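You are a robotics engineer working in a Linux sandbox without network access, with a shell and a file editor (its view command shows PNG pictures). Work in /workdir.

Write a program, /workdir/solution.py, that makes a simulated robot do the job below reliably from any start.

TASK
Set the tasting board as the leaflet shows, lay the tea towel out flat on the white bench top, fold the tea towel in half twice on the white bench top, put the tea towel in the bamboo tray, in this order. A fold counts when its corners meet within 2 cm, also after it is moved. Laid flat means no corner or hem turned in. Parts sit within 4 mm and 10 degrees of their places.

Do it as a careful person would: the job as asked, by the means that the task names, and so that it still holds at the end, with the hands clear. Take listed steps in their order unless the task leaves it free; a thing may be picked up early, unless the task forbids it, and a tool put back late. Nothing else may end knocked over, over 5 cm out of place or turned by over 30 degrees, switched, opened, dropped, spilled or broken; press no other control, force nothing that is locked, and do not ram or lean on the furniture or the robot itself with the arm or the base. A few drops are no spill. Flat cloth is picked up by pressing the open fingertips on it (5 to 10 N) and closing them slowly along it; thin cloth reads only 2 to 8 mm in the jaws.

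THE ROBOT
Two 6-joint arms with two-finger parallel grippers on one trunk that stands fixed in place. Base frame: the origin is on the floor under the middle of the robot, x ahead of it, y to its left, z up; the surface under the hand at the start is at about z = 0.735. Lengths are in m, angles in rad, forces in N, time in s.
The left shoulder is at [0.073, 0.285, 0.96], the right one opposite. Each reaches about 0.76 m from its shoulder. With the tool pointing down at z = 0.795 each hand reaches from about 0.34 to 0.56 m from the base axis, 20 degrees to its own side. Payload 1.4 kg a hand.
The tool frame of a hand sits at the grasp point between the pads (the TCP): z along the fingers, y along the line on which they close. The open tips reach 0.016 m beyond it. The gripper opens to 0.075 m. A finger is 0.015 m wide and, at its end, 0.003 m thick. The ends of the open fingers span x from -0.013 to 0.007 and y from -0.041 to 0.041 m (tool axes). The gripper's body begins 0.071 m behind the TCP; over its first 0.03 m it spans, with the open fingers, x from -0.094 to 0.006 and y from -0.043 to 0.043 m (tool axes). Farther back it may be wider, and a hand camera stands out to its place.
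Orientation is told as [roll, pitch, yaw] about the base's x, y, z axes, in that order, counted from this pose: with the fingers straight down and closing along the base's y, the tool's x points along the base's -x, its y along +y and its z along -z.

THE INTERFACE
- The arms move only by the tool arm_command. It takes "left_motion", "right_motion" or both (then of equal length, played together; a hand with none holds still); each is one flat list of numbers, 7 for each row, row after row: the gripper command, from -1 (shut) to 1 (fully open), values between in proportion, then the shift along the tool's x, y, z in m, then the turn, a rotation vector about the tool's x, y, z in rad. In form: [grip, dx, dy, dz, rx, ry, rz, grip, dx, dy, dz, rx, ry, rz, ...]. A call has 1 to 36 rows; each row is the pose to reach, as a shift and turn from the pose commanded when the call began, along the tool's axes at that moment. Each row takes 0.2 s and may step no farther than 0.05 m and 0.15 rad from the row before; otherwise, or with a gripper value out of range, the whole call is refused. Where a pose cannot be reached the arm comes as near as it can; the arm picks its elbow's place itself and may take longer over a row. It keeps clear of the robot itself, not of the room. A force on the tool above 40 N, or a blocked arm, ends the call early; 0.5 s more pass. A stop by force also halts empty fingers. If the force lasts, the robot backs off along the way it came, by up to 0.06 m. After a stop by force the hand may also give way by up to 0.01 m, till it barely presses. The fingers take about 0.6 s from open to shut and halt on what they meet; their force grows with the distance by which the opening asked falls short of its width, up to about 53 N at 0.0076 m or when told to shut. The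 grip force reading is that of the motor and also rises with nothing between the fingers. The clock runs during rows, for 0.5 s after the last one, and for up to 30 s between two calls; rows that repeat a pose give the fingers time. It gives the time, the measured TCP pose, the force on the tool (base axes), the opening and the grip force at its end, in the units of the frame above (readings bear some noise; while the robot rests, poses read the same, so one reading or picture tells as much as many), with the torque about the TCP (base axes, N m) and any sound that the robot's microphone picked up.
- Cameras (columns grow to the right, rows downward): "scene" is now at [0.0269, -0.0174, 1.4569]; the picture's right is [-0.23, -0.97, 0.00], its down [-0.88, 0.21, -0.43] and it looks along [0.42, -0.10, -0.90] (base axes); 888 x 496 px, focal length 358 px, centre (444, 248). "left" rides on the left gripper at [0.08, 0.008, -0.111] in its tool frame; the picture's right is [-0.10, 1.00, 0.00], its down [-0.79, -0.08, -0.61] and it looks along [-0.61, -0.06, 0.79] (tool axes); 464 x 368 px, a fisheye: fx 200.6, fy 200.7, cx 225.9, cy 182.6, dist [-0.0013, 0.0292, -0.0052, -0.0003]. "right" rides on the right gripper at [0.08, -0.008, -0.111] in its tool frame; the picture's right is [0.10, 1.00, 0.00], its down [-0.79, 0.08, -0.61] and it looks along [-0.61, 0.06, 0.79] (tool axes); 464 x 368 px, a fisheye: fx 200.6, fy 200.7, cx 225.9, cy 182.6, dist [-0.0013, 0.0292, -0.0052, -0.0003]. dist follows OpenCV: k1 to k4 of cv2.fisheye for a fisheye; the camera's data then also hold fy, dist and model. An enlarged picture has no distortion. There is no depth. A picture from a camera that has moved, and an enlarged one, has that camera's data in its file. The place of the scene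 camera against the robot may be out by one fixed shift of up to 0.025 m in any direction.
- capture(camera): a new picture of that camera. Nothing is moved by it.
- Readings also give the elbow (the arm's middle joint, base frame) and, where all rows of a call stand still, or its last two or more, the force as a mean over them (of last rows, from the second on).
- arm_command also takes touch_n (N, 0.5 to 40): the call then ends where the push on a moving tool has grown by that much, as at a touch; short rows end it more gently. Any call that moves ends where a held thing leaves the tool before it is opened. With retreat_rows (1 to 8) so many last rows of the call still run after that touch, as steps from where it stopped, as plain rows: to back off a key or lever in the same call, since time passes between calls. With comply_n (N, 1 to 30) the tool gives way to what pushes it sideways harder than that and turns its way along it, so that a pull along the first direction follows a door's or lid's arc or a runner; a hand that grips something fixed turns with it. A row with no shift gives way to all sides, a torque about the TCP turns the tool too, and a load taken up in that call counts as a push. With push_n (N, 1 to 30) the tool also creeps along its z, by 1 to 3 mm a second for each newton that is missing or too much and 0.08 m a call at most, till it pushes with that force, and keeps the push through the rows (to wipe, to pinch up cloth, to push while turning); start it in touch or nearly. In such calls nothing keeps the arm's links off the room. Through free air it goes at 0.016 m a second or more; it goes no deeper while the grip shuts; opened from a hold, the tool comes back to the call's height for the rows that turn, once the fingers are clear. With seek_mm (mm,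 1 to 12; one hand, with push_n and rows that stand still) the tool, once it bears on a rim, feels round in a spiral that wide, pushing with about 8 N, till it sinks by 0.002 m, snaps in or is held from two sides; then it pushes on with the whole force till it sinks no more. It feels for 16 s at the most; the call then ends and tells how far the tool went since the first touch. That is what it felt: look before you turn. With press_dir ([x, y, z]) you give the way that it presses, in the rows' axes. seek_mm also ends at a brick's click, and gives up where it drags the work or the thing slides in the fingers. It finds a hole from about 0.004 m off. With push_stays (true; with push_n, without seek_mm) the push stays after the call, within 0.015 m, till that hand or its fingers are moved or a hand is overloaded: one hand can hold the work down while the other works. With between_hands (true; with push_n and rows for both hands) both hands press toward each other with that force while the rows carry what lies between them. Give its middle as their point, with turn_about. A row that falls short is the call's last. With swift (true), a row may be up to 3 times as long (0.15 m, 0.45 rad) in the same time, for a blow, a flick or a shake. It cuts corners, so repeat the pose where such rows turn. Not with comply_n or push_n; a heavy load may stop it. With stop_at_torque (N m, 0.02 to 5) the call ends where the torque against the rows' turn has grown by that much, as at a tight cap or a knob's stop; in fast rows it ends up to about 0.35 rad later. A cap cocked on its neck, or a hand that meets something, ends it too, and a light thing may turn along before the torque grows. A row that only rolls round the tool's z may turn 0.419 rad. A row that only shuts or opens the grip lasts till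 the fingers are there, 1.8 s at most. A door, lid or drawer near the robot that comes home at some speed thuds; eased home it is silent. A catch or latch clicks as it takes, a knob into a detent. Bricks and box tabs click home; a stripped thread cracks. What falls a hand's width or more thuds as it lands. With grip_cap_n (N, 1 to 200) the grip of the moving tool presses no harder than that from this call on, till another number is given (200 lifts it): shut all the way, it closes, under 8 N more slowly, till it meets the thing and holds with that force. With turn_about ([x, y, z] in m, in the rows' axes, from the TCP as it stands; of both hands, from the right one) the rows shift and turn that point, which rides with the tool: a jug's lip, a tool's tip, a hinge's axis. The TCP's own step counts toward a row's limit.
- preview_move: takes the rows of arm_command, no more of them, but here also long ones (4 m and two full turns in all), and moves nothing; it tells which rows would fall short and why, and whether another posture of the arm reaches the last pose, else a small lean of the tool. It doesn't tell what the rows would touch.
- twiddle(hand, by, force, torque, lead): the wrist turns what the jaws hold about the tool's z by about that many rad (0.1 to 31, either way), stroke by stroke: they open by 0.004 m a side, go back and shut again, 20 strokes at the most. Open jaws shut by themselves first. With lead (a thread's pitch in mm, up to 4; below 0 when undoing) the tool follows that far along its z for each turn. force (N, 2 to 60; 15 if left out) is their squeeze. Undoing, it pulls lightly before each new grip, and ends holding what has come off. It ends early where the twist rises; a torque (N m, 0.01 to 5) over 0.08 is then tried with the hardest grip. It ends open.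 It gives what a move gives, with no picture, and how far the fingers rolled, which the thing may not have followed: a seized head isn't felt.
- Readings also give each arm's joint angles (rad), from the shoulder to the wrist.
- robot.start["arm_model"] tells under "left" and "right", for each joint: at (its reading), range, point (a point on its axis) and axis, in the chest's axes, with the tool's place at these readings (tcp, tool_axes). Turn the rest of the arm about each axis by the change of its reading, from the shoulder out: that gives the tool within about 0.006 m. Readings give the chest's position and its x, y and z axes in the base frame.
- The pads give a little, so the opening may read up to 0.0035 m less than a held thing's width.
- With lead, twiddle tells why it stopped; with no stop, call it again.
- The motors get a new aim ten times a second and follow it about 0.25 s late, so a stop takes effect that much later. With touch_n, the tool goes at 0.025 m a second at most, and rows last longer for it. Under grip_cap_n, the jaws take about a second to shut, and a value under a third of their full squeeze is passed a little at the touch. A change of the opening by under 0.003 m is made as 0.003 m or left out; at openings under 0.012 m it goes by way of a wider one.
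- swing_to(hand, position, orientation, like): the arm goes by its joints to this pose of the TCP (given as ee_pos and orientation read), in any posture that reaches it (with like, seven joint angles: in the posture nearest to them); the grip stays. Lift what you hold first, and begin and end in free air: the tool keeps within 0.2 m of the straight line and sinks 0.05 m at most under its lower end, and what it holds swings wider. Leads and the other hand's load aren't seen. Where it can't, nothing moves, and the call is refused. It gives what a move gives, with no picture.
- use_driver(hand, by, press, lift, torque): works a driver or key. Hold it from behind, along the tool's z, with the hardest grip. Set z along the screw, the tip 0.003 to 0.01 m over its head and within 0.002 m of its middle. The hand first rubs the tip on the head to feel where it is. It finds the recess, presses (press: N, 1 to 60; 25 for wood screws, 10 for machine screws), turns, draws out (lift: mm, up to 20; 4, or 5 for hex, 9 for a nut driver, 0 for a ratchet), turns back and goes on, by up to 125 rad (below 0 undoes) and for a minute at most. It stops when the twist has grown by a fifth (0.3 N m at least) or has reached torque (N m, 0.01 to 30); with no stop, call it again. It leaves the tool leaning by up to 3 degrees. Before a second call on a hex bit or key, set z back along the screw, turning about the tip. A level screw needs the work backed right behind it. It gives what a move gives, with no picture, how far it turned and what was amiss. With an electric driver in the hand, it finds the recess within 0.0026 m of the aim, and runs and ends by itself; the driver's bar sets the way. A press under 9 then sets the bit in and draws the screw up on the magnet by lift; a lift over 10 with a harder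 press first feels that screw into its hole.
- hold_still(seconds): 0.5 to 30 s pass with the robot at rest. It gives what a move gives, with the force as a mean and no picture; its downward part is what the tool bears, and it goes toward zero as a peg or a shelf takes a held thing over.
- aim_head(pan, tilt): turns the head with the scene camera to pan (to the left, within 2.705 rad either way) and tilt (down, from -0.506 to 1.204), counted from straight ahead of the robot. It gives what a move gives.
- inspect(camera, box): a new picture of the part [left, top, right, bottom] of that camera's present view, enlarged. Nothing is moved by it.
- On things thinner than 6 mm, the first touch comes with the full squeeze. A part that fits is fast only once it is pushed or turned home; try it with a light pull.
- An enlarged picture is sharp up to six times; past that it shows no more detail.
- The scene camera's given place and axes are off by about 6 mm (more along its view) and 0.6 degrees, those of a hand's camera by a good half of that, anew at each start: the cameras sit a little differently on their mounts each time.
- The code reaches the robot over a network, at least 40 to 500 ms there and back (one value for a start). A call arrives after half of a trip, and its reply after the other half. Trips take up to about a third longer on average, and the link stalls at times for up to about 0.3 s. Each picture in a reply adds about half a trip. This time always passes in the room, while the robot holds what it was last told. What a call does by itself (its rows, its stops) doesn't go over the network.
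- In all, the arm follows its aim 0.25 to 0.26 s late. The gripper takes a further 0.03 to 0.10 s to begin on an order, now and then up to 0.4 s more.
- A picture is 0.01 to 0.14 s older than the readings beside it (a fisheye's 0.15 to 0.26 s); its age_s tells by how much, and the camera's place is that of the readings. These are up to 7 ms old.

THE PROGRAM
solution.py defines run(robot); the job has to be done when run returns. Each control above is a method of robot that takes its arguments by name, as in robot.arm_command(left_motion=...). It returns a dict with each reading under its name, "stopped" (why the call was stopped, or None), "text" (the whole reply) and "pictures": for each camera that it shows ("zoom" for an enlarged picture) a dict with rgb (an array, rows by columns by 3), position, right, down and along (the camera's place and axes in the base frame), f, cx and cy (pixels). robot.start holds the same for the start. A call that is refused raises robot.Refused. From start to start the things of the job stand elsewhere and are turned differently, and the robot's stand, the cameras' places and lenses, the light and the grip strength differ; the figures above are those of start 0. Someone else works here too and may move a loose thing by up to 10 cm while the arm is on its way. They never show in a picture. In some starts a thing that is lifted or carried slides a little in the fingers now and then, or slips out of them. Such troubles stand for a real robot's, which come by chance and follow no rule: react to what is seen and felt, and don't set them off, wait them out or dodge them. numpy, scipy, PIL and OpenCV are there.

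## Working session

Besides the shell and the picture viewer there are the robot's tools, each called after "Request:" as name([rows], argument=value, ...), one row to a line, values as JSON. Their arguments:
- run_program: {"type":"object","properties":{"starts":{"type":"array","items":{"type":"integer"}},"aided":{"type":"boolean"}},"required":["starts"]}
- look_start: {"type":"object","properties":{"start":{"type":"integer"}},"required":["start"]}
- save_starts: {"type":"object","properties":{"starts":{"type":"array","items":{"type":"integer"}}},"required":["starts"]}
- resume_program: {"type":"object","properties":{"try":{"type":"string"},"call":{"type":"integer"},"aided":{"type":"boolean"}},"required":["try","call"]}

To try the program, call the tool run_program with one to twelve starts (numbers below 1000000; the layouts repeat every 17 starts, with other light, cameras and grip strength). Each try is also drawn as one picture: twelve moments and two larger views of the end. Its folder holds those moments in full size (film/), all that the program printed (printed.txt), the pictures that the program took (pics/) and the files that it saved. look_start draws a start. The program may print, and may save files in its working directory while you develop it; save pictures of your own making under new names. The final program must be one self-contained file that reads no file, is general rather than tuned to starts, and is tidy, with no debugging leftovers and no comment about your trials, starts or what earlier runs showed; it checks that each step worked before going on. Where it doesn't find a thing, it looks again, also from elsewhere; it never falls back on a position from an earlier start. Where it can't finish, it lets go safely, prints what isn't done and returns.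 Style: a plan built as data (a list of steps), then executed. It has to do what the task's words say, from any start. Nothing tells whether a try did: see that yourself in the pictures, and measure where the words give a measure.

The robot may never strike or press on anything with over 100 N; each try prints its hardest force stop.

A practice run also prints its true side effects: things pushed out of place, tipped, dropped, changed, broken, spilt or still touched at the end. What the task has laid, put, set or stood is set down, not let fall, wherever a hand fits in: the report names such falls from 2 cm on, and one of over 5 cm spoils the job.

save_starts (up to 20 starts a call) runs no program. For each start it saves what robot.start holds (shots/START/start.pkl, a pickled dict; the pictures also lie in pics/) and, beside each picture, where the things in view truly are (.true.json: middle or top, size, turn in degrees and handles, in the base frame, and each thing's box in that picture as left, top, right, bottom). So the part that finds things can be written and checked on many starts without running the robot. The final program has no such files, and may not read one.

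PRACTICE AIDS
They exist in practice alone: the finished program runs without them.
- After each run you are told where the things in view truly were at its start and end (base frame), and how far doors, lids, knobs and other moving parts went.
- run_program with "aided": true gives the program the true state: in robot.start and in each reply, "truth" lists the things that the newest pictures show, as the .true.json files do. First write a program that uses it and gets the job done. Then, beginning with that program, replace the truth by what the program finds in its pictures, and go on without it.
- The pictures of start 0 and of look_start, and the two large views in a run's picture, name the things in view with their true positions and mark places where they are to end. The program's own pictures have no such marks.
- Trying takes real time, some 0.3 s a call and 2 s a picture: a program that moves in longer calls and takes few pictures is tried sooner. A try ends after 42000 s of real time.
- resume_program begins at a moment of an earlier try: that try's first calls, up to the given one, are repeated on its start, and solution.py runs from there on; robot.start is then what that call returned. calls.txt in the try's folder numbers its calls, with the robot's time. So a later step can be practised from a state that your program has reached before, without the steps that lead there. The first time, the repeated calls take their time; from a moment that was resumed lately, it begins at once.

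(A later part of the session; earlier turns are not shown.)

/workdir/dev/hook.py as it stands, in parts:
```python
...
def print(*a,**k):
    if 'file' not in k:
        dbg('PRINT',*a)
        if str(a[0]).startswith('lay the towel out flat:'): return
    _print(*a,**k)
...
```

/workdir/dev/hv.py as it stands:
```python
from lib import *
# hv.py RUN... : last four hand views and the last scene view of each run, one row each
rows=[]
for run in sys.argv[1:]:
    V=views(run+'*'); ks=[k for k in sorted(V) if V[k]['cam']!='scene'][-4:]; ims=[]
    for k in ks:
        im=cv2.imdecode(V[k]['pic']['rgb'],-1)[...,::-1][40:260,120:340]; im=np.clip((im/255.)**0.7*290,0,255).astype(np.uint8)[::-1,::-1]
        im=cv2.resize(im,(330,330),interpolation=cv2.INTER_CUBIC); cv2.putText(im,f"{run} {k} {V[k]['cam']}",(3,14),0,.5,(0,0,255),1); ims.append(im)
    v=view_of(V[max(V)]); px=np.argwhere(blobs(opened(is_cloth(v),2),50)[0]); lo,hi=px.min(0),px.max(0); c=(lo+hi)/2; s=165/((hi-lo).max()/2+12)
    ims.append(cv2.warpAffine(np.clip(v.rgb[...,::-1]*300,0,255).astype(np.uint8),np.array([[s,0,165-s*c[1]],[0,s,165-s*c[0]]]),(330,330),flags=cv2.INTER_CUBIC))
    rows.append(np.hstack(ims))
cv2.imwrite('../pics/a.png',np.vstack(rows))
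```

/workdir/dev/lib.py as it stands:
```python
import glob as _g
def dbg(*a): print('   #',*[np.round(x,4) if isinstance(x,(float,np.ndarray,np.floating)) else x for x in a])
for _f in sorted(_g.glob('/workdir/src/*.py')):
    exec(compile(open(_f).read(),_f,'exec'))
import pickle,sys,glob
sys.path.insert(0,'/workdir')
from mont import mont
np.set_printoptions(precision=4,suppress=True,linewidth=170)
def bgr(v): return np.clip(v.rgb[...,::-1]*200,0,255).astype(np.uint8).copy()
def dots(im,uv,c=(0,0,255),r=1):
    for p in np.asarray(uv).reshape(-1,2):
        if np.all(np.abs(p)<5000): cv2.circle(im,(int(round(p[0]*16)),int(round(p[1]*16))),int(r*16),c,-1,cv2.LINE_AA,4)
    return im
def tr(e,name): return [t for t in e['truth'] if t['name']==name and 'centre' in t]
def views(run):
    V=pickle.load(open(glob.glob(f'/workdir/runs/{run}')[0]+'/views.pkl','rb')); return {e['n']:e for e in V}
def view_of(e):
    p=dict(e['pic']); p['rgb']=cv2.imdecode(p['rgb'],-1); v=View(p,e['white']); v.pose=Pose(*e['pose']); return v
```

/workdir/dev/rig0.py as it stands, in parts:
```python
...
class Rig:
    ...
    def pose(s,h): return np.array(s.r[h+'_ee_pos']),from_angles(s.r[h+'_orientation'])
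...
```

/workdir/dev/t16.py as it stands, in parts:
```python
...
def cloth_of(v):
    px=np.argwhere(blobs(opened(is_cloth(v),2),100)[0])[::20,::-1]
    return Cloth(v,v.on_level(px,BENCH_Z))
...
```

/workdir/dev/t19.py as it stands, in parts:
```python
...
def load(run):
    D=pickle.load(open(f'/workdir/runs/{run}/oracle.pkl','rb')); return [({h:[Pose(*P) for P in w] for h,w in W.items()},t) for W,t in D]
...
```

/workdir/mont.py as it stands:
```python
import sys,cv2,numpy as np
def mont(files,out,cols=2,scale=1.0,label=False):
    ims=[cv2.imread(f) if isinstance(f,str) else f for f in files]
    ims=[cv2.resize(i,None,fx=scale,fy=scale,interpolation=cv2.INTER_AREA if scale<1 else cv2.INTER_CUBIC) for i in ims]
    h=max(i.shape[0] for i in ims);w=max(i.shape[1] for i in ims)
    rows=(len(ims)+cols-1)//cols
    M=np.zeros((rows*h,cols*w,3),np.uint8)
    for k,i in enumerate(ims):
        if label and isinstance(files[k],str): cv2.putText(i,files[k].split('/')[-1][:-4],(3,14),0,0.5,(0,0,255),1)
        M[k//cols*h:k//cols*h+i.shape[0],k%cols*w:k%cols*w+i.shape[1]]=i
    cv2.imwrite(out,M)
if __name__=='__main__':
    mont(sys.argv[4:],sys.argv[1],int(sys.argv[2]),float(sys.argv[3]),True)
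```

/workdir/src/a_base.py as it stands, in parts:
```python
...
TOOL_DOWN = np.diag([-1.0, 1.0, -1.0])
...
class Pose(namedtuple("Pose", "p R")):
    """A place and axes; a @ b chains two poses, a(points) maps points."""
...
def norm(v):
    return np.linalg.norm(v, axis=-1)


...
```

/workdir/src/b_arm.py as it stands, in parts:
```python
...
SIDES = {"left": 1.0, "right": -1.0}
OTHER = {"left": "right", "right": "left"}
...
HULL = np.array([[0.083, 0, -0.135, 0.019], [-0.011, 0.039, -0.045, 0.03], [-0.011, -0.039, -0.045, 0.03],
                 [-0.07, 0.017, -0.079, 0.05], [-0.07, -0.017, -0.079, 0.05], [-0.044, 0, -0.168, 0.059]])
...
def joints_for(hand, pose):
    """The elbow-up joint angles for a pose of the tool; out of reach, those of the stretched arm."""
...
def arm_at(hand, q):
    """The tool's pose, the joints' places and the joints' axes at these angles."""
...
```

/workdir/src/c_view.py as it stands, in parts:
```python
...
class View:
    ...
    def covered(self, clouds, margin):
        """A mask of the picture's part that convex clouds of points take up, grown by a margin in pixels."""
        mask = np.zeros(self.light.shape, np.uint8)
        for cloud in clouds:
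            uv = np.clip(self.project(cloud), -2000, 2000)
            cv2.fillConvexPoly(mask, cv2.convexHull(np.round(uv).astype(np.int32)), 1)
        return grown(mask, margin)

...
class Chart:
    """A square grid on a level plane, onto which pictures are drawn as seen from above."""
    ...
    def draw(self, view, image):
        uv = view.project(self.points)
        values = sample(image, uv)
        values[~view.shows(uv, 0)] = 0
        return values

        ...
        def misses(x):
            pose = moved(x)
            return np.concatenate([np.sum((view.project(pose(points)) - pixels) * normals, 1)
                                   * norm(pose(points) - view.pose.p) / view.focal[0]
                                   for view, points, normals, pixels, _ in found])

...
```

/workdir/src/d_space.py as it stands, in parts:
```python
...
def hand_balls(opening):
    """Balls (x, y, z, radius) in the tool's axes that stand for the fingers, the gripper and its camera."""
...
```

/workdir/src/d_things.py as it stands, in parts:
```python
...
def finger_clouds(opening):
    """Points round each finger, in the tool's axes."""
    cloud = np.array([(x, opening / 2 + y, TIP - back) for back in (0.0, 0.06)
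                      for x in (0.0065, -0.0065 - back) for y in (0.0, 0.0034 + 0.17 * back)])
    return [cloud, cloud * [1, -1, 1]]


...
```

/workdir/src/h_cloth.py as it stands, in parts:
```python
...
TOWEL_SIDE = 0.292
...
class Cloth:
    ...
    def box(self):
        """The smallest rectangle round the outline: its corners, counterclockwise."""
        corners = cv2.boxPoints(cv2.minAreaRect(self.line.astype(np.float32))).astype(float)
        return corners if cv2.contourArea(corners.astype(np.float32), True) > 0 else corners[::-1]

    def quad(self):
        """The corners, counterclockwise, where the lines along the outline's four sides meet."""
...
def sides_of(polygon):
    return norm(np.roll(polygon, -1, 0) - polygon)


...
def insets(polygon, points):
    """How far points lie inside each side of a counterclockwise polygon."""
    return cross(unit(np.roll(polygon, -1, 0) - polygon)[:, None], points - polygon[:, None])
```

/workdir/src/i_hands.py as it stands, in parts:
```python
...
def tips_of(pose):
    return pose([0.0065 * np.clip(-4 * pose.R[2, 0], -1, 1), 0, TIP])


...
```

View /workdir/pics/a.png

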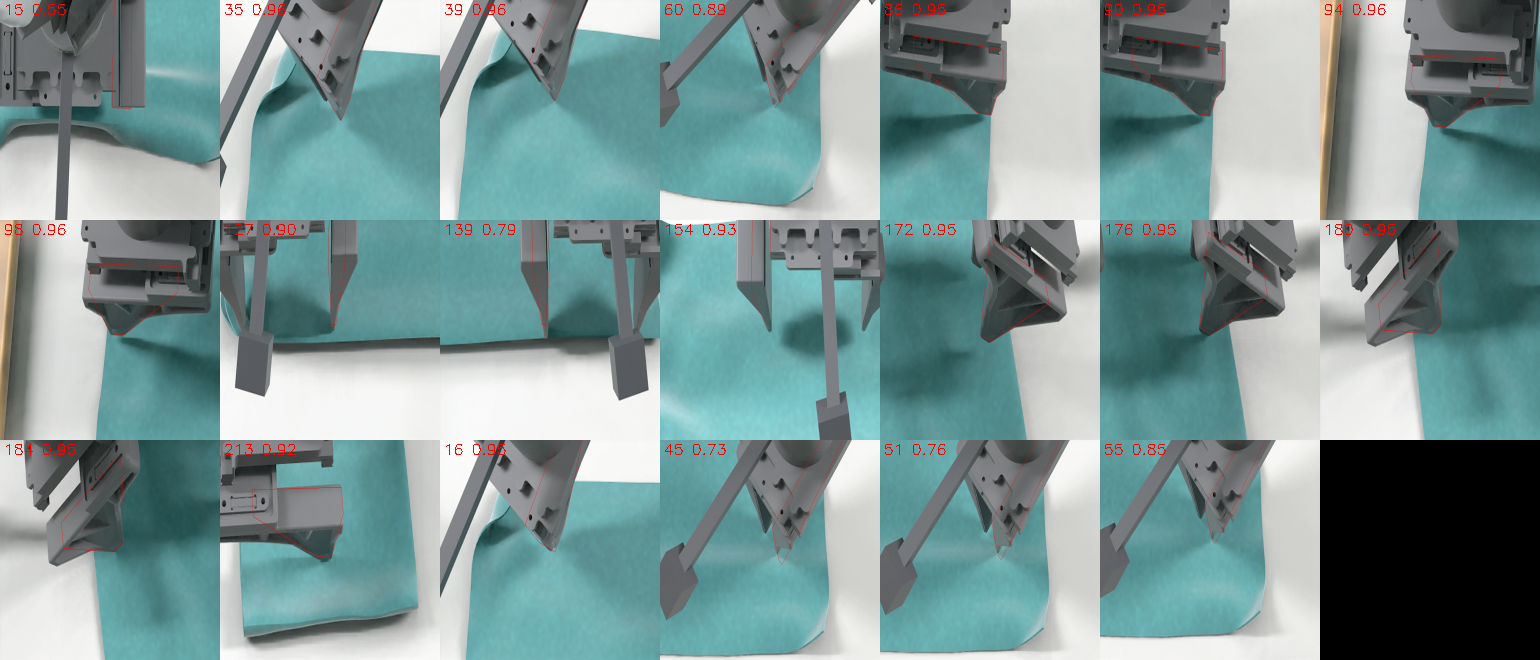

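```bash
cd /workdir/dev; cat > t67.py <<'E'
from lib import *
rows=[]
for d in sorted(glob.glob('/workdir/runs/'+sys.argv[1]+'*')):
    try: M=pickle.load(open(d+'/marks.pkl','rb')); C=pickle.load(open(d+'/calls.pkl','rb'))
    except Exception: continue
    ns=np.array([c['n'] for c in C])
    for h in SIDES:
        R=[]
        for i,m in enumerate(M[:-1]):
            s=M[i+1]
            if m['tag']!='pressed' or s['tag']!='shut' or m['tools'][h][0][2]>0.78: continue
            st=C[np.searchsorted(ns,m['n'],'right')-1]['st']; st2=C[np.searchsorted(ns,s['n'],'right')-1]['st']; off=(m['tools'][h][0]-np.array(st[h+'_ee_pos']))*1e3
            A,B=Pose(*m['tools'][h]),Pose(*s['tools'][h]); k=C[np.searchsorted(ns,m['n'],'right')]['k'][h+'_motion'][-7:]
            if abs(k[2])<0.012: continue
            out=-np.sign(k[2])*A.R[:,1]; j=np.argmin(norm(m['C']-tips_of(A)))
            R.append((d[-3:]+h[0],m['n'],off,s['w'][h]*1e3,m['w'][h]*1e3,-out[2],np.sign(k[2])*B.R[2,1],math.acos(-A.R[2,2]),-(B.p-A.p)@out*1e3,(B.p-A.p)[2]*1e3,st[h+'_contact_force'][2],st2[h+'_contact_force'][2],norm(m['C'][j]-tips_of(A))*1e3,-(s['C'][j]-m['C'][j])@out*1e3,m['open']))
        if R:
            med=np.median([r[2] for r in R[:8]],0); rows+=[(r[0],r[1],*(r[2]-med),*r[3:]) for r in R if norm((r[2]-med)[:2])<20]
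print('off3 w open dip dip2 lean slid dz F F2 corner moved open')
for r in rows:
    if r[5]<0.6: print(r[0],r[1],*[f'{x:.0f}' if i not in(5,6,7,14) else f'{x:.2f}' for i,x in enumerate(r[2:])])
A=np.array([r[2:] for r in rows]); miss=A[:,3]<0.6; print(len(A),miss.sum())
for name,c,ed in (('dip',5,[-1,-.02,0,.02,.04,.06,1]),('dip2',6,[-1,-.04,-.02,0,.02,.04,.06,1]),('lean',7,[0,.1,.3,.55,1]),('slid',8,[-9,5,10,15,20,40]),('F',10,[-9,5,7,9,11,40]),('F2',11,[-9,3,5,7,9,11,40]),('opening',4,[0,41.5,45,60]),('open',14,[0,.45,.65,.85,1.1]),('offz',2,[-50,-8,-4,0,4,50])):
    print(name,*[f"<{b}:{miss[(A[:,c]>=a)&(A[:,c]<b)].sum()}/{((A[:,c]>=a)&(A[:,c]<b)).sum()}" for a,b in zip(ed,ed[1:])])
E
python3 t67.py 062
```

```text
off3 w open dip dip2 lean slid dz F F2 corner moved open
221r 319 -3 6 1 0 42 0.03 -0.00 0.49 12 -1 9 9 41 36 0.70
221r 359 -18 5 0 0 48 0.05 0.02 0.38 15 -1 9 9 46 35 0.72
221r 731 -1 -0 1 0 42 0.04 0.01 0.48 7 -1 6 6 19 17 0.92
221r 1417 -1 -3 1 0 47 0.02 -0.02 0.02 10 -0 8 10 35 10 0.51
221r 1451 -1 -1 1 0 40 0.06 0.02 0.26 8 -2 9 11 32 32 0.52
222l 673 -0 -1 0 0 47 0.02 -0.00 0.24 11 0 7 8 31 32 0.49
222l 704 -1 -5 -2 0 39 0.06 0.04 0.50 8 -0 10 9 25 31 0.49
222l 993 0 -2 0 0 39 0.02 0.00 0.37 9 0 8 8 23 23 0.46
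222l 1031 2 -6 -3 0 48 0.06 0.03 0.62 9 -1 8 9 32 30 0.46
222r 857 0 -5 0 0 42 0.02 -0.01 0.02 9 -0 9 10 89 13 0.48
222r 890 -0 -3 -1 0 48 0.06 0.02 0.06 9 -2 11 11 86 16 0.47
223l 380 -1 1 0 0 47 0.02 -0.03 0.80 11 -2 10 7 36 23 0.56
223l 414 0 -8 -0 0 42 0.05 0.01 0.62 2 -2 9 7 40 21 0.59
223l 441 -1 -3 2 0 48 -0.01 -0.05 0.80 10 -1 8 7 38 26 0.62
223l 470 0 -3 1 0 42 0.02 -0.03 0.71 6 -2 8 7 37 23 0.63
223l 654 2 3 -2 0 40 0.03 -0.00 0.03 10 0 10 11 44 29 0.85
223l 1451 6 1 -4 0 42 0.03 0.03 0.03 15 -1 12 13 38 -9 0.63
223r 681 4 -3 1 0 48 0.02 -0.01 0.25 8 -1 10 10 31 25 0.85
224r 379 -0 1 -2 0 47 0.03 0.01 0.50 15 0 10 10 58 6 0.38
224r 410 -3 -1 -1 0 40 0.07 0.04 0.14 6 -1 7 8 39 6 0.40
224r 669 -5 -15 -1 0 47 0.02 -0.02 0.02 14 -0 9 9 32 33 0.84
225l 1177 2 0 -1 0 41 0.03 0.01 0.03 10 0 12 11 41 29 0.35
225r 381 1 -4 1 0 42 0.02 -0.01 0.02 10 0 10 10 27 32 0.44
225r 412 2 -5 -0 0 48 0.05 0.02 0.12 15 -0 7 6 26 31 0.44
226r 744 1 6 1 0 44 -0.01 -0.04 0.38 13 -1 8 10 41 -9 0.81
226r 779 1 6 2 0 44 0.02 -0.02 0.02 11 -1 9 9 42 -5 0.80
226r 810 -4 5 2 0 41 0.07 0.04 0.07 8 -1 9 11 42 -10 0.81
226r 843 -3 17 1 0 42 -0.01 -0.03 0.25 17 -1 9 10 43 -2 0.81
226r 874 -3 17 0 0 44 0.01 -0.02 0.50 13 -1 10 12 41 -5 0.81
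226r 905 -3 17 -1 0 44 0.05 -0.02 0.73 5 -3 10 14 40 0 0.82
229l 1015 -5 -0 1 0 40 0.02 -0.05 0.02 3 -1 8 8 22 14 0.52
229l 1079 -1 -5 -0 0 42 0.03 -0.01 0.03 4 -1 9 10 23 23 0.63
229l 1539 -1 0 1 0 47 0.03 -0.04 0.03 7 -1 8 9 61 0 0.60
229l 1566 1 -6 -1 0 40 0.06 0.00 0.06 0 -1 10 8 68 1 0.61
229l 1707 4 2 0 0 40 0.02 0.01 0.02 9 -1 9 10 41 28 0.59
229r 750 -4 -2 -1 0 40 0.02 0.01 0.78 16 -0 7 8 36 -1 0.33
229r 983 -2 2 -0 0 47 0.02 -0.03 0.26 12 -1 8 10 52 31 0.52
232l 949 6 6 1 0 41 0.02 0.00 0.37 10 -0 11 9 47 20 0.57
232r 1017 2 0 -1 0 42 0.01 -0.01 0.37 9 -2 9 9 24 35 0.62
232r 1044 2 -1 -4 0 48 0.06 0.04 0.13 11 -3 9 8 29 40 0.60
232r 1348 -0 1 -2 0 40 0.02 -0.01 0.37 5 -1 8 9 8 19 0.88
236l 987 3 -0 1 0 41 0.02 0.00 0.25 9 -0 10 8 36 35 0.50
335 42
dip <-0.02:0/1 <0:3/14 <0.02:11/103 <0.04:16/185 <0.06:5/13 <1:7/19
dip2 <-0.04:2/6 <-0.02:7/65 <0:13/124 <0.02:11/105 <0.04:8/30 <0.06:1/5 <1:0/0
lean <0.1:15/105 <0.3:9/84 <0.55:11/75 <1:7/71
slid <5:6/24 <10:17/131 <15:15/147 <20:4/32 <40:0/1
F <5:0/7 <7:1/21 <9:20/141 <11:18/117 <40:3/49
F2 <3:0/1 <5:0/6 <7:3/26 <9:18/120 <11:15/126 <40:6/56
opening <41.5:14/127 <45:14/82 <60:14/126
open <0.45:6/103 <0.65:23/115 <0.85:9/65 <1.1:4/52
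offz <-8:0/2 <-4:2/6 <0:17/150 <4:23/172 <50:0/5
```

```bash
cd /workdir/dev; cat > t68.py <<'E'
from lib import *
def comps(poses,w):
    g=[]
    for cl,margin in (({h:hand_balls(w[h]) for h in SIDES},0.02),({h:HULL for h in SIDES},0.014)):
        l,r=(poses[h](cl[h][:,:3]) for h in SIDES); D=norm(l[:,None]-r)-cl['left'][:,3:]-cl['right'][:,3]; i,j=np.unravel_index(D.argmin(),D.shape); g.append((round((D.min()-margin)*1e3),int(i-len(l)),int(j-len(l))))
    J={h:arm_at(h,joints_for(h,poses[h]))[1] for h in SIDES}
    l,r=(np.linspace(*J[h][[2,4]],7) for h in SIDES); g.append(round((norm(l[:,None]-r).min()-0.13)*1e3))
    x=[]
    for h in SIDES:
        L=np.concatenate([np.linspace(J[h][2],J[h][3],9),np.linspace(J[h][3],J[h][4],3)]); B=hand_balls(w[OTHER[h]]); D=norm(L[:,None]-poses[OTHER[h]](B[:,:3]))-B[:,3]; i,j=np.unravel_index(D.argmin(),D.shape); x.append((round(D.min()*1e3),int(i),int(j-len(B))))
    return g+[min(x)]
ok=[]
for d in sorted(glob.glob('/workdir/runs/062*')+glob.glob('/workdir/runs/03[347]*')):
    try: C=pickle.load(open(d+'/calls.pkl','rb'))
    except Exception: continue
    k=0
    for c in C:
        st=c['st']; P={h:Pose(np.array(st[h+'_ee_pos']),Rotation.from_euler('xyz',st[h+'_orientation']).as_matrix()@TOOL_DOWN) for h in SIDES}
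        if norm(P['left'].p-P['right'].p)>0.3: continue
        g=comps(P,{h:st[h+'_gripper_width'] for h in SIDES}); blk='other arm' in (st['stopped'] or ''); meet='meet the other' in st['text']
        if (blk or meet) and k<3: k+=1; print(d[-12:],c['n'],'BLK' if blk else 'meet',g)
        elif not blk and not meet: ok.append((g[0][0],g[1][0],g[2],g[3][0]))
ok=np.array(ok); print(len(ok),np.percentile(ok,[0,0.5,2,5,10],axis=0))
E
python3 t68.py
```

```text
037_start204 451 meet [(28, -13, -3), (-7, -2, -3), 39, (95, 11, -13)]
037_start207 694 meet [(33, -3, -3), (5, -2, -3), 23, (101, 11, -3)]
037_start210 467 meet [(29, -7, -5), (-16, -4, -5), 21, (101, 11, -3)]
037_start210 468 meet [(32, -3, -3), (-9, -4, -5), 21, (101, 11, -3)]
037_start210 470 meet [(34, -3, -3), (1, -4, -5), 24, (104, 11, -3)]
037_start211 405 BLK [(22, -13, -11), (-14, -2, -3), 17, (97, 11, -3)]
037_start211 406 BLK [(22, -13, -11), (-14, -2, -3), 17, (98, 11, -3)]
037_start211 407 meet [(32, -13, -11), (-6, -2, -3), 23, (101, 11, -3)]
037_start216 422 meet [(23, -7, -5), (-20, -4, -5), 16, (96, 11, -3)]
037_start216 425 BLK [(25, -7, -5), (-17, -4, -5), 15, (95, 11, -3)]
062_start223 311 meet [(30, -13, -5), (11, -2, -5), 35, (106, 11, -13)]
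062_start223 841 BLK [(21, -2, -14), (16, -1, -3), -3, (87, 7, -3)]
062_start223 845 meet [(22, -2, -14), (11, -4, -2), -18, (78, 6, -3)]
062_start224 303 meet [(22, -3, -3), (-2, -2, -3), 13, (92, 11, -3)]
062_start224 304 BLK [(23, -3, -3), (-1, -2, -3), 13, (93, 11, -3)]
062_start224 305 BLK [(21, -3, -3), (-3, -2, -3), 11, (91, 11, -3)]
062_start225 631 BLK [(21, -16, -5), (9, -2, -1), -1, (93, 7, -3)]
062_start225 633 meet [(22, -16, -5), (11, -2, -1), 0, (94, 7, -3)]
062_start225 634 meet [(19, -16, -5), (9, -2, -1), -2, (92, 6, -3)]
062_start226 1347 meet [(16, -3, -14), (-3, -1, -3), 66, (83, 11, -14)]
062_start226 1348 meet [(15, -3, -14), (-4, -1, -3), 65, (82, 11, -14)]
062_start226 1356 meet [(3, -3, -14), (-13, -1, -3), 60, (70, 11, -14)]
062_start228 1822 meet [(65, -2, -5), (58, -1, -6), 6, (89, 2, -3)]
062_start228 1823 meet [(64, -2, -5), (55, -1, -6), 7, (90, 2, -3)]
062_start228 1827 meet [(87, -3, -2), (73, -1, -6), 19, (100, 1, -3)]
062_start236 766 meet [(32, -10, -5), (-9, -4, -5), 32, (112, 11, -3)]
062_start236 767 BLK [(31, -10, -5), (-11, -4, -5), 33, (114, 11, -3)]
062_start236 768 meet [(19, -7, -5), (-24, -4, -5), 9, (89, 11, -3)]
11223 [[-19.   -39.   -18.    68.  ]
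 [  6.   -14.     6.11  92.  ]
 [ 18.     1.    35.   107.44]
 [ 29.    10.    56.   121.  ]
 [ 39.    19.    68.   133.  ]]
```

```bash
cd /workdir/dev; cat > t69.py <<'E'
import sys,re,glob,numpy as np
for d in sorted(glob.glob('/workdir/runs/'+sys.argv[1]+'*')):
    last=None
    for l in open(d+'/dbg.txt'):
        w=l.split()
        if len(w)>3 and w[2]=='TRUE' and w[3]=='look':
            C=np.array(eval(re.search(r'\[\[.*?\]\]',l).group(0))); D=np.sort(np.linalg.norm(C[:,None]-C,axis=-1)[np.triu_indices(4,1)]).round().astype(int); top=round(float(w[5])*1e3-735)
        if len(w)>3 and w[2]=='FOLDED' and (w[3]=='2' or last!=w[3] or int(w[0])-n>60):
            A=[(np.array(x.split(),float)*1e3).round().astype(int) for x in re.findall(r'\[(.*?)\]',l)]
            print(d[-3:],w[0],w[3],D[1] if w[3]=='1' else D[-1],'top',top,A[0],A[1][:2],A[2],w[-1])
        if len(w)>3 and w[2]=='FOLDED': last=w[3]; n=int(w[0])
E
python3 t69.py 062; python3 tv.py 6 270 045:end 046:end 047:end 048:end 049:end 050:end 051:end 052:end 053:end 054:end 055:end 056:end 057:end 059:end 040:end 042:end 044:end 036:end | awk '{print $1,$(NF-3),$(NF-2),$(NF-1),$NF}' | tr '\n' ';'
```

```text
221 460 1 8 top 12 [299 141 296 150] [300 152] [1 1 4 1] 0.5152
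221 551 2 13 top 22 [144 141 153 151] [154 152] [5 3 0 6] 0.2568
221 566 2 14 top 22 [150 142 149 151] [152 151] [2 7 4 3] 0.2601
221 591 2 11 top 22 [144 147 153 149] [151 153] [0 3 6 2] 0.2598
221 949 1 8 top 14 [294 151 300 147] [300 153] [ 3  0 12  4] 0.5229
221 1033 2 19 top 30 [140 134 157 150] [151 154] [ 6 11  2 14] 0.246
221 1048 2 20 top 30 [145 137 155 148] [154 147] [ 2 16  3  9] 0.2487
221 1073 2 16 top 35 [137 148 162 145] [159 150] [ 0 11  9  4] 0.2576
223 1199 1 8 top 11 [298 148 298 149] [300 152] [2 4 6 3] 0.5227
223 1305 2 87 top 28 [151 147 170 197] [183 181] [ 3  5  2 53] 0.3015
223 1669 1 10 top 11 [298 149 301 139] [150 301] [0 1 8 6] 0.5108
225 732 1 19 top 17 [299 148 294 144] [300 149] [ 0 19  5  3] 0.5091
225 831 2 14 top 23 [145 153 152 136] [150 151] [4 7 6 2] 0.253
225 846 2 13 top 22 [151 150 147 147] [154 150] [2 5 7 2] 0.2616
225 871 2 16 top 26 [145 148 154 156] [156 154] [0 4 1 7] 0.2682
227 540 1 9 top 12 [299 142 298 147] [152 301] [0 1 1 2] 0.5162
227 641 2 48 top 39 [144 144 148 144] [153 150] [6 4 5 0] 0.2483
227 665 2 48 top 34 [155 150 146 151] [152 166] [16  5  4  1] 0.264
227 690 2 112 top 44 [161 173 144 194] [190 165] [12  6 25  0] 0.3215
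232 603 1 9 top 15 [301 151 292 142] [151 301] [1 5 0 1] 0.5141
232 701 2 52 top 27 [149 164 161 153] [167 162] [ 5  6 23  7] 0.2853
232 716 2 51 top 26 [150 160 164 154] [165 163] [ 4  4 19  2] 0.2873
232 741 2 59 top 27 [151 167 166 150] [167 165] [ 1  6 26  6] 0.2877
236 489 1 11 top 20 [300 151 297 138] [303 151] [0 7 3 3] 0.5088
236 586 2 11 top 24 [147 149 151 146] [155 152] [7 1 4 5] 0.2601
236 601 2 11 top 21 [152 151 153 148] [155 152] [2 4 3 2] 0.2696
236 626 2 11 top 25 [152 149 152 152] [154 156] [2 2 3 3] 0.272
045 [148. 296. 144. 302.];046 [148. 296. 144. 302.];047 [148. 296. 144. 302.];048 [148. 296. 144. 302.];049 [152. 169. 158. 144.];050 [149. 154. 172. 154.];051 [148. 158. 149. 147.];052 [143. 156. 151. 147.];053 [143. 163. 183. 150.];054 [145. 153. 157. 159.];055 [151. 166. 147. 145.];056 [144. 167. 158. 148.];057 [146. 154. 151. 147.];059 [131. 158. 157. 153.];040 [148. 296. 144. 302.];042 [148. 296. 144. 302.];044 [158. 169. 135. 140.];036 [146. 161. 156. 148.];
```

View /workdir/pics/a.png

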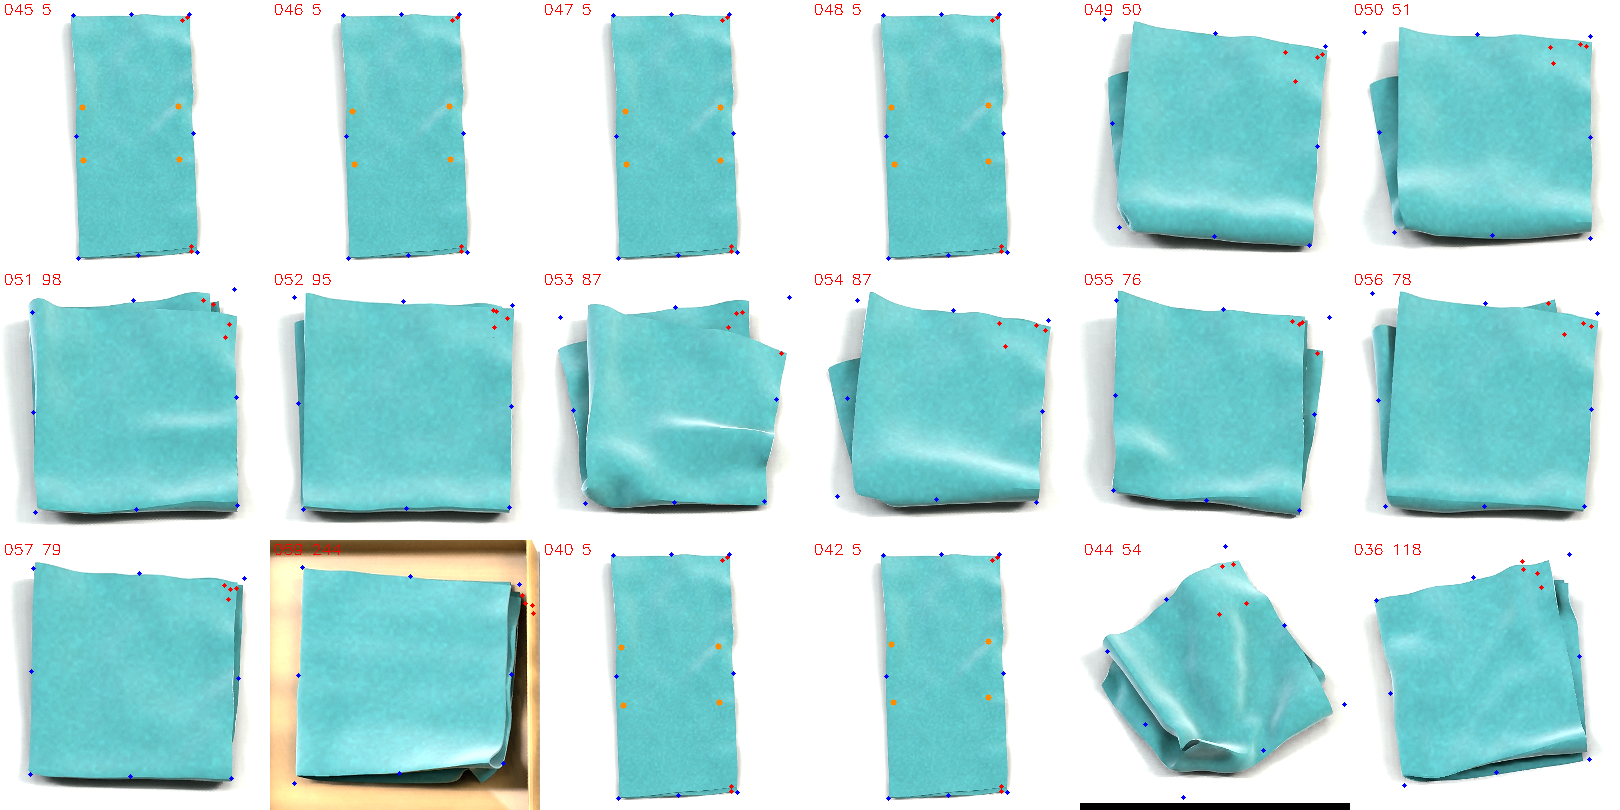

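```bash
cd /workdir/dev; cat > t70.py <<'E'
from lib import *
from t16 import cloth_of
for run in sys.argv[1:]:
    V=views(run+'*'); k=max(k for k in V if V[k]['cam']=='scene'); e=V[k]; v=view_of(e)
    t=[x for x in e['truth'] or [] if x['name']=='tea towel' and 'own_corners' in x]
    if not t: continue
    C=np.array(t[0]['own_corners']); D=np.sort(norm(C[:,None]-C)[np.triu_indices(4,1)])*1e3
    if D[-1]>120: continue
    c=cloth_of(v); hull=cv2.convexHull(c.line.astype(np.float32))[:,0].astype(float)
    if cv2.contourArea(hull.astype(np.float32),True)<0: hull=hull[::-1]
    dent=insets(hull,c.line).min(0).max(); b=c.box()
    print(run,int(D[-1]),(sides_of(b)[:2]*1e3).round(),'dent %.1f'%(dent*1e3),'boxmiss',(c.misses(b)*1e3).round(),'inset %.1f'%(insets(b,c.line).min(0).max()*1e3),'%.3f'%(c.area/TOWEL_SIDE**2),'quad',(sides_of(c.quad())*1e3).round(),(c.misses(c.quad())*1e3).round())
E
python3 t70.py 049 050 051 052 053 054 055 056 057 059 044 036 022 023 024 025 026 027 028 035 039 041 043 | sort -k2 -n
```

```text
057 10 [155. 153.] dent 4.7 boxmiss [5. 9. 1. 5.] inset 7.3 0.265 quad [146. 154. 151. 147.] [1. 4. 1. 3.]
052 14 [155. 155.] dent 5.0 boxmiss [3. 9. 7. 8.] inset 7.9 0.264 quad [143. 156. 151. 147.] [1. 1. 8. 3.]
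059 15 [153. 159.] dent 8.1 boxmiss [20.  8.  1.  5.] inset 18.5 0.265 quad [131. 158. 157. 153.] [3. 6. 1. 7.]
036 25 [154. 160.] dent 5.5 boxmiss [ 9. 12. 14. 10.] inset 13.3 0.269 quad [146. 161. 156. 148.] [ 7.  5. 17.  0.]
049 28 [160. 163.] dent 11.1 boxmiss [ 2. 11. 16. 22.] inset 16.4 0.277 quad [152. 169. 158. 144.] [ 2.  2. 22.  7.]
050 28 [169. 161.] dent 14.8 boxmiss [22.  7. 11. 23.] inset 21.9 0.281 quad [149. 154. 172. 154.] [ 6.  8.  3. 26.]
023 30 [164. 149.] dent 11.5 boxmiss [ 3. 18. 14.  6.] inset 16.3 0.255 quad [145. 142. 168. 141.] [ 2.  0. 19.  3.]
051 31 [152. 160.] dent 8.3 boxmiss [ 6.  4. 16.  4.] inset 12.7 0.268 quad [148. 158. 149. 147.] [ 6.  1. 15.  1.]
055 31 [156. 165.] dent 8.4 boxmiss [ 5. 17.  1. 17.] inset 15.8 0.273 quad [151. 166. 147. 145.] [ 1. 18.  1.  2.]
025 33 [175. 144.] dent 5.4 boxmiss [17. 15. 13. 12.] inset 13.9 0.260 quad [144. 138. 178. 139.] [ 3.  0. 11.  9.]
056 36 [160. 165.] dent 11.7 boxmiss [ 8. 13. 18. 18.] inset 17.1 0.277 quad [144. 167. 158. 148.] [ 1.  5. 20.  5.]
054 37 [168. 174.] dent 17.2 boxmiss [13. 18. 28. 29.] inset 26.0 0.280 quad [145. 153. 157. 159.] [ 4.  3.  9. 16.]
027 43 [152. 153.] dent 6.9 boxmiss [5. 3. 8. 5.] inset 7.3 0.260 quad [147. 149. 153. 146.] [2. 1. 6. 2.]
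044 44 [160. 166.] dent 24.7 boxmiss [37. 13. 14. 25.] inset 27.1 0.269 quad [158. 169. 135. 140.] [24. 11. 13.  3.]
028 46 [159. 161.] dent 9.6 boxmiss [11. 15. 15.  2.] inset 16.3 0.267 quad [148. 162. 152. 135.] [ 1. 12.  8.  1.]
053 48 [181. 164.] dent 15.1 boxmiss [22. 18. 29. 24.] inset 28.7 0.286 quad [143. 163. 183. 150.] [ 7.  1. 33. 22.]
026 49 [167. 164.] dent 13.6 boxmiss [11. 15. 29. 16.] inset 22.5 0.278 quad [147. 165. 169. 140.] [ 5.  3. 29.  4.]
024 53 [167. 188.] dent 23.3 boxmiss [18. 16. 40. 41.] inset 33.5 0.301 quad [156. 173. 175. 154.] [12.  0. 43.  4.]
035 110 [182. 197.] dent 18.9 boxmiss [38. 38. 44. 17.] inset 37.0 0.306 quad [177. 203. 144. 138.] [ 2. 34. 19.  1.]
022 111 [174. 178.] dent 20.1 boxmiss [13. 47. 41. 26.] inset 38.4 0.279 quad [187. 150. 137. 169.] [15. 38. 13.  9.]
```

```bash
cd /workdir/dev; python3 hv.py 057 055 027
```

```text
(no output)
```

View /workdir/pics/a.png

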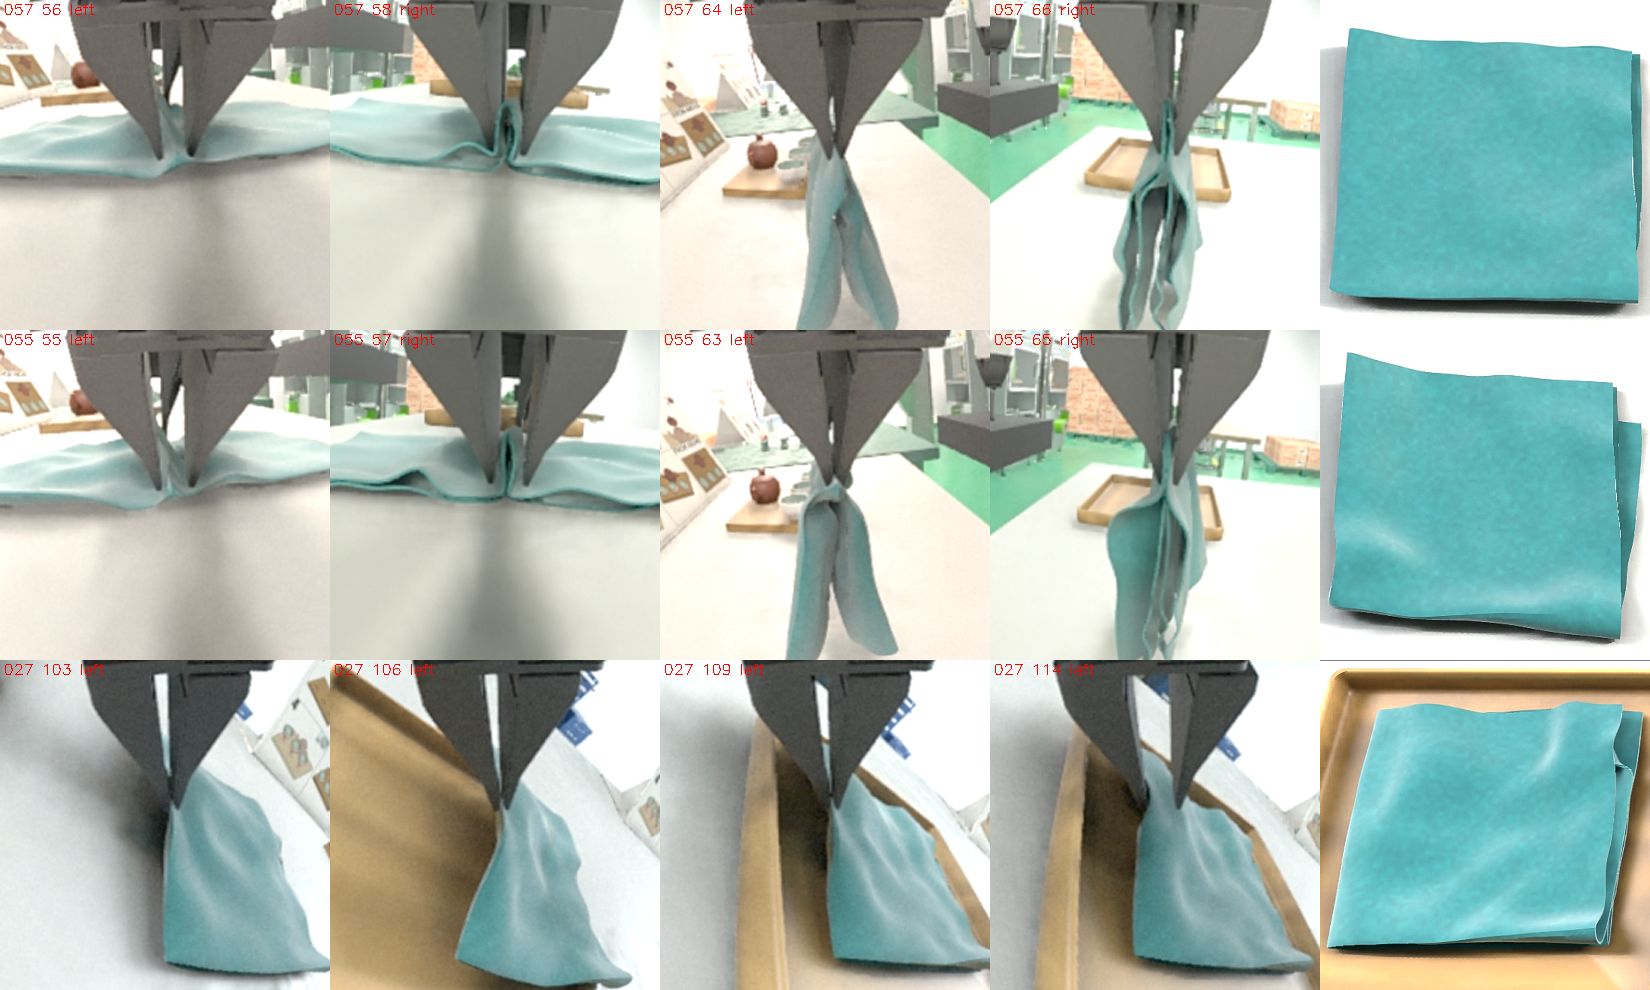

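```bash
cd /workdir; cp -r src src_v11; cd dev; cat > t71.py <<'E'
from lib import *
for run in sys.argv[1:]:
  V=views(run+'*'); d=glob.glob(f'../runs/{run}*')[0]; out=[]
  for l in open(d+'/dbg.txt'):
    m=re.match(r' *(\d+) +[\d.]+ tip seen (\w+) \[(.*?)\] ([-\d.]+)',l)
    if not m: continue
    e=V[int(m[1])]; h=m[2]; v=view_of(e); T=Pose(*e['tools'][h]); cl=min([T(c) for c in finger_clouds(e['state'][h+'_gripper_width']-.002)],key=lambda c:norm(c[0]-v.pose.p))+np.array(m[3].split(),float)/1e3
    tip=cl[:4].mean(0); ch=Chart(tip,0.04,0.0005,tip[2]); f=ndimage.binary_erosion(ch.draw(v,v.covered([cl],0))>.5,iterations=2); near=norm(ch.points-tip)<.016; L=ch.draw(v,v.light)
    if (f&near).sum()>5: out.append(np.round(np.percentile(L[f&near],[50,90]),2).tolist()+[round(float(np.median(L[f])),2),round(float(np.percentile(ch.draw(v,v.warm)[f&near],90)),2)])
  print(run,out[::3])
E
python3 t71.py 057 059 060; grep -n "def is_wood\|def is_cloth\|def not_board" -A4 ../src/*.py; grep -n "sighted\|\.register(" ../src/*.py; grep -n "class Chart" -A28 ../src/c_view.py
```

```text
057 [[0.19, 0.21, 0.2, -0.06], [0.45, 0.46, 0.45, -0.01], [0.15, 0.18, 0.16, -0.05], [0.15, 0.18, 0.19, -0.06]]
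059 [[0.3, 0.31, 0.29, -0.01], [0.3, 0.36, 0.31, -0.01], [0.29, 0.4, 0.35, -0.01], [0.18, 0.2, 0.18, -0.05], [0.18, 0.21, 0.19, -0.05], [0.18, 0.2, 0.19, -0.06], [0.26, 0.27, 0.26, -0.0], [0.26, 0.37, 0.37, -0.07], [0.15, 0.19, 0.16, -0.06], [0.2, 0.22, 0.21, -0.05], [0.18, 0.26, 0.42, -0.03]]
060 [[0.3, 0.35, 0.32, -0.01], [0.36, 0.44, 0.32, -0.01], [0.36, 0.44, 0.32, -0.01]]
../src/e_find.py:11:def is_wood(view):
../src/e_find.py-12-    return (view.warm > 0.07) & (view.green < -0.02) & (view.red < 0.06)
../src/e_find.py-13-
../src/e_find.py-14-
../src/e_find.py-15-def is_bare(view):
--
../src/e_find.py:27:def is_cloth(view):
../src/e_find.py-28-    return view.teal > 0.05
../src/e_find.py-29-
../src/e_find.py-30-
../src/e_find.py-31-def beyond_edge(slab, half, points):
--
../src/e_find.py:61:def not_board(view):
../src/e_find.py-62-    """What may hide the board: the dark hand, clay, glaze and cloth."""
../src/e_find.py-63-    dark = (view.light < 0.5) & (view.warm < 0.07)
../src/e_find.py-64-    return grown(opened(dark & (view.light < 0.33) | is_clay(view) | (view.green > 0.03), 1), 1).astype(np.float32)
../src/e_find.py-65-
../src/f_world.py:34:        self.sighted = set()  # the hands that have been set right by the board or the tray
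../src/f_world.py:202:        self.rig.register(hand, [view], seen, self.board)
../src/f_world.py:203:        self.sighted.add(hand)
../src/f_world.py:212:        self.rig.register(hand, [view], seen, rim)
../src/f_world.py:213:        self.sighted.add(hand)
../src/g_tea.py:115:        if hand not in job.sighted:
../src/g_tea.py:129:    job.rig.register(hand, [view, close], Pose(seen.p, turn_between(UP, seen.R[:, 2])), upright(part.pose.p))
../src/i_hands.py:119:        job.rig.register(hand, [view], fit.pose, known)
../src/i_hands.py:154:    if hand in job.sighted:
90:class Chart:
91-    """A square grid on a level plane, onto which pictures are drawn as seen from above."""
92-
93-    def __init__(self, middle, half, cell, z=BENCH_Z):
94-        self.cell, self.z = cell, z
95-        self.origin = np.asarray(middle[:2], float) - half
96-        steps = np.arange(int(2 * half / cell) + 1)
97-        self.shape = (len(steps), len(steps))
98-        self.points = lifted(self.place(np.stack(np.meshgrid(steps, steps), -1)), z)
99-
100-    def place(self, cells):
101-        return self.origin + self.cell * np.asarray(cells, float)
102-
103-    def cells(self, points):
104-        return (np.asarray(points, float)[..., :2] - self.origin) / self.cell
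105-
106-    def draw(self, view, image):
107-        uv = view.project(self.points)
108-        values = sample(image, uv)
109-        values[~view.shows(uv, 0)] = 0
110-        return values
111-
112-    def read(self, image, points):
113-        return sample(image, self.cells(points))
114-
115-
116-def blobs(mask, least):
117-    """The connected parts of a mask with at least so many cells, the largest first."""
118-    count, labels, stats, _ = cv2.connectedComponentsWithStats(mask.astype(np.uint8), connectivity=4)
```

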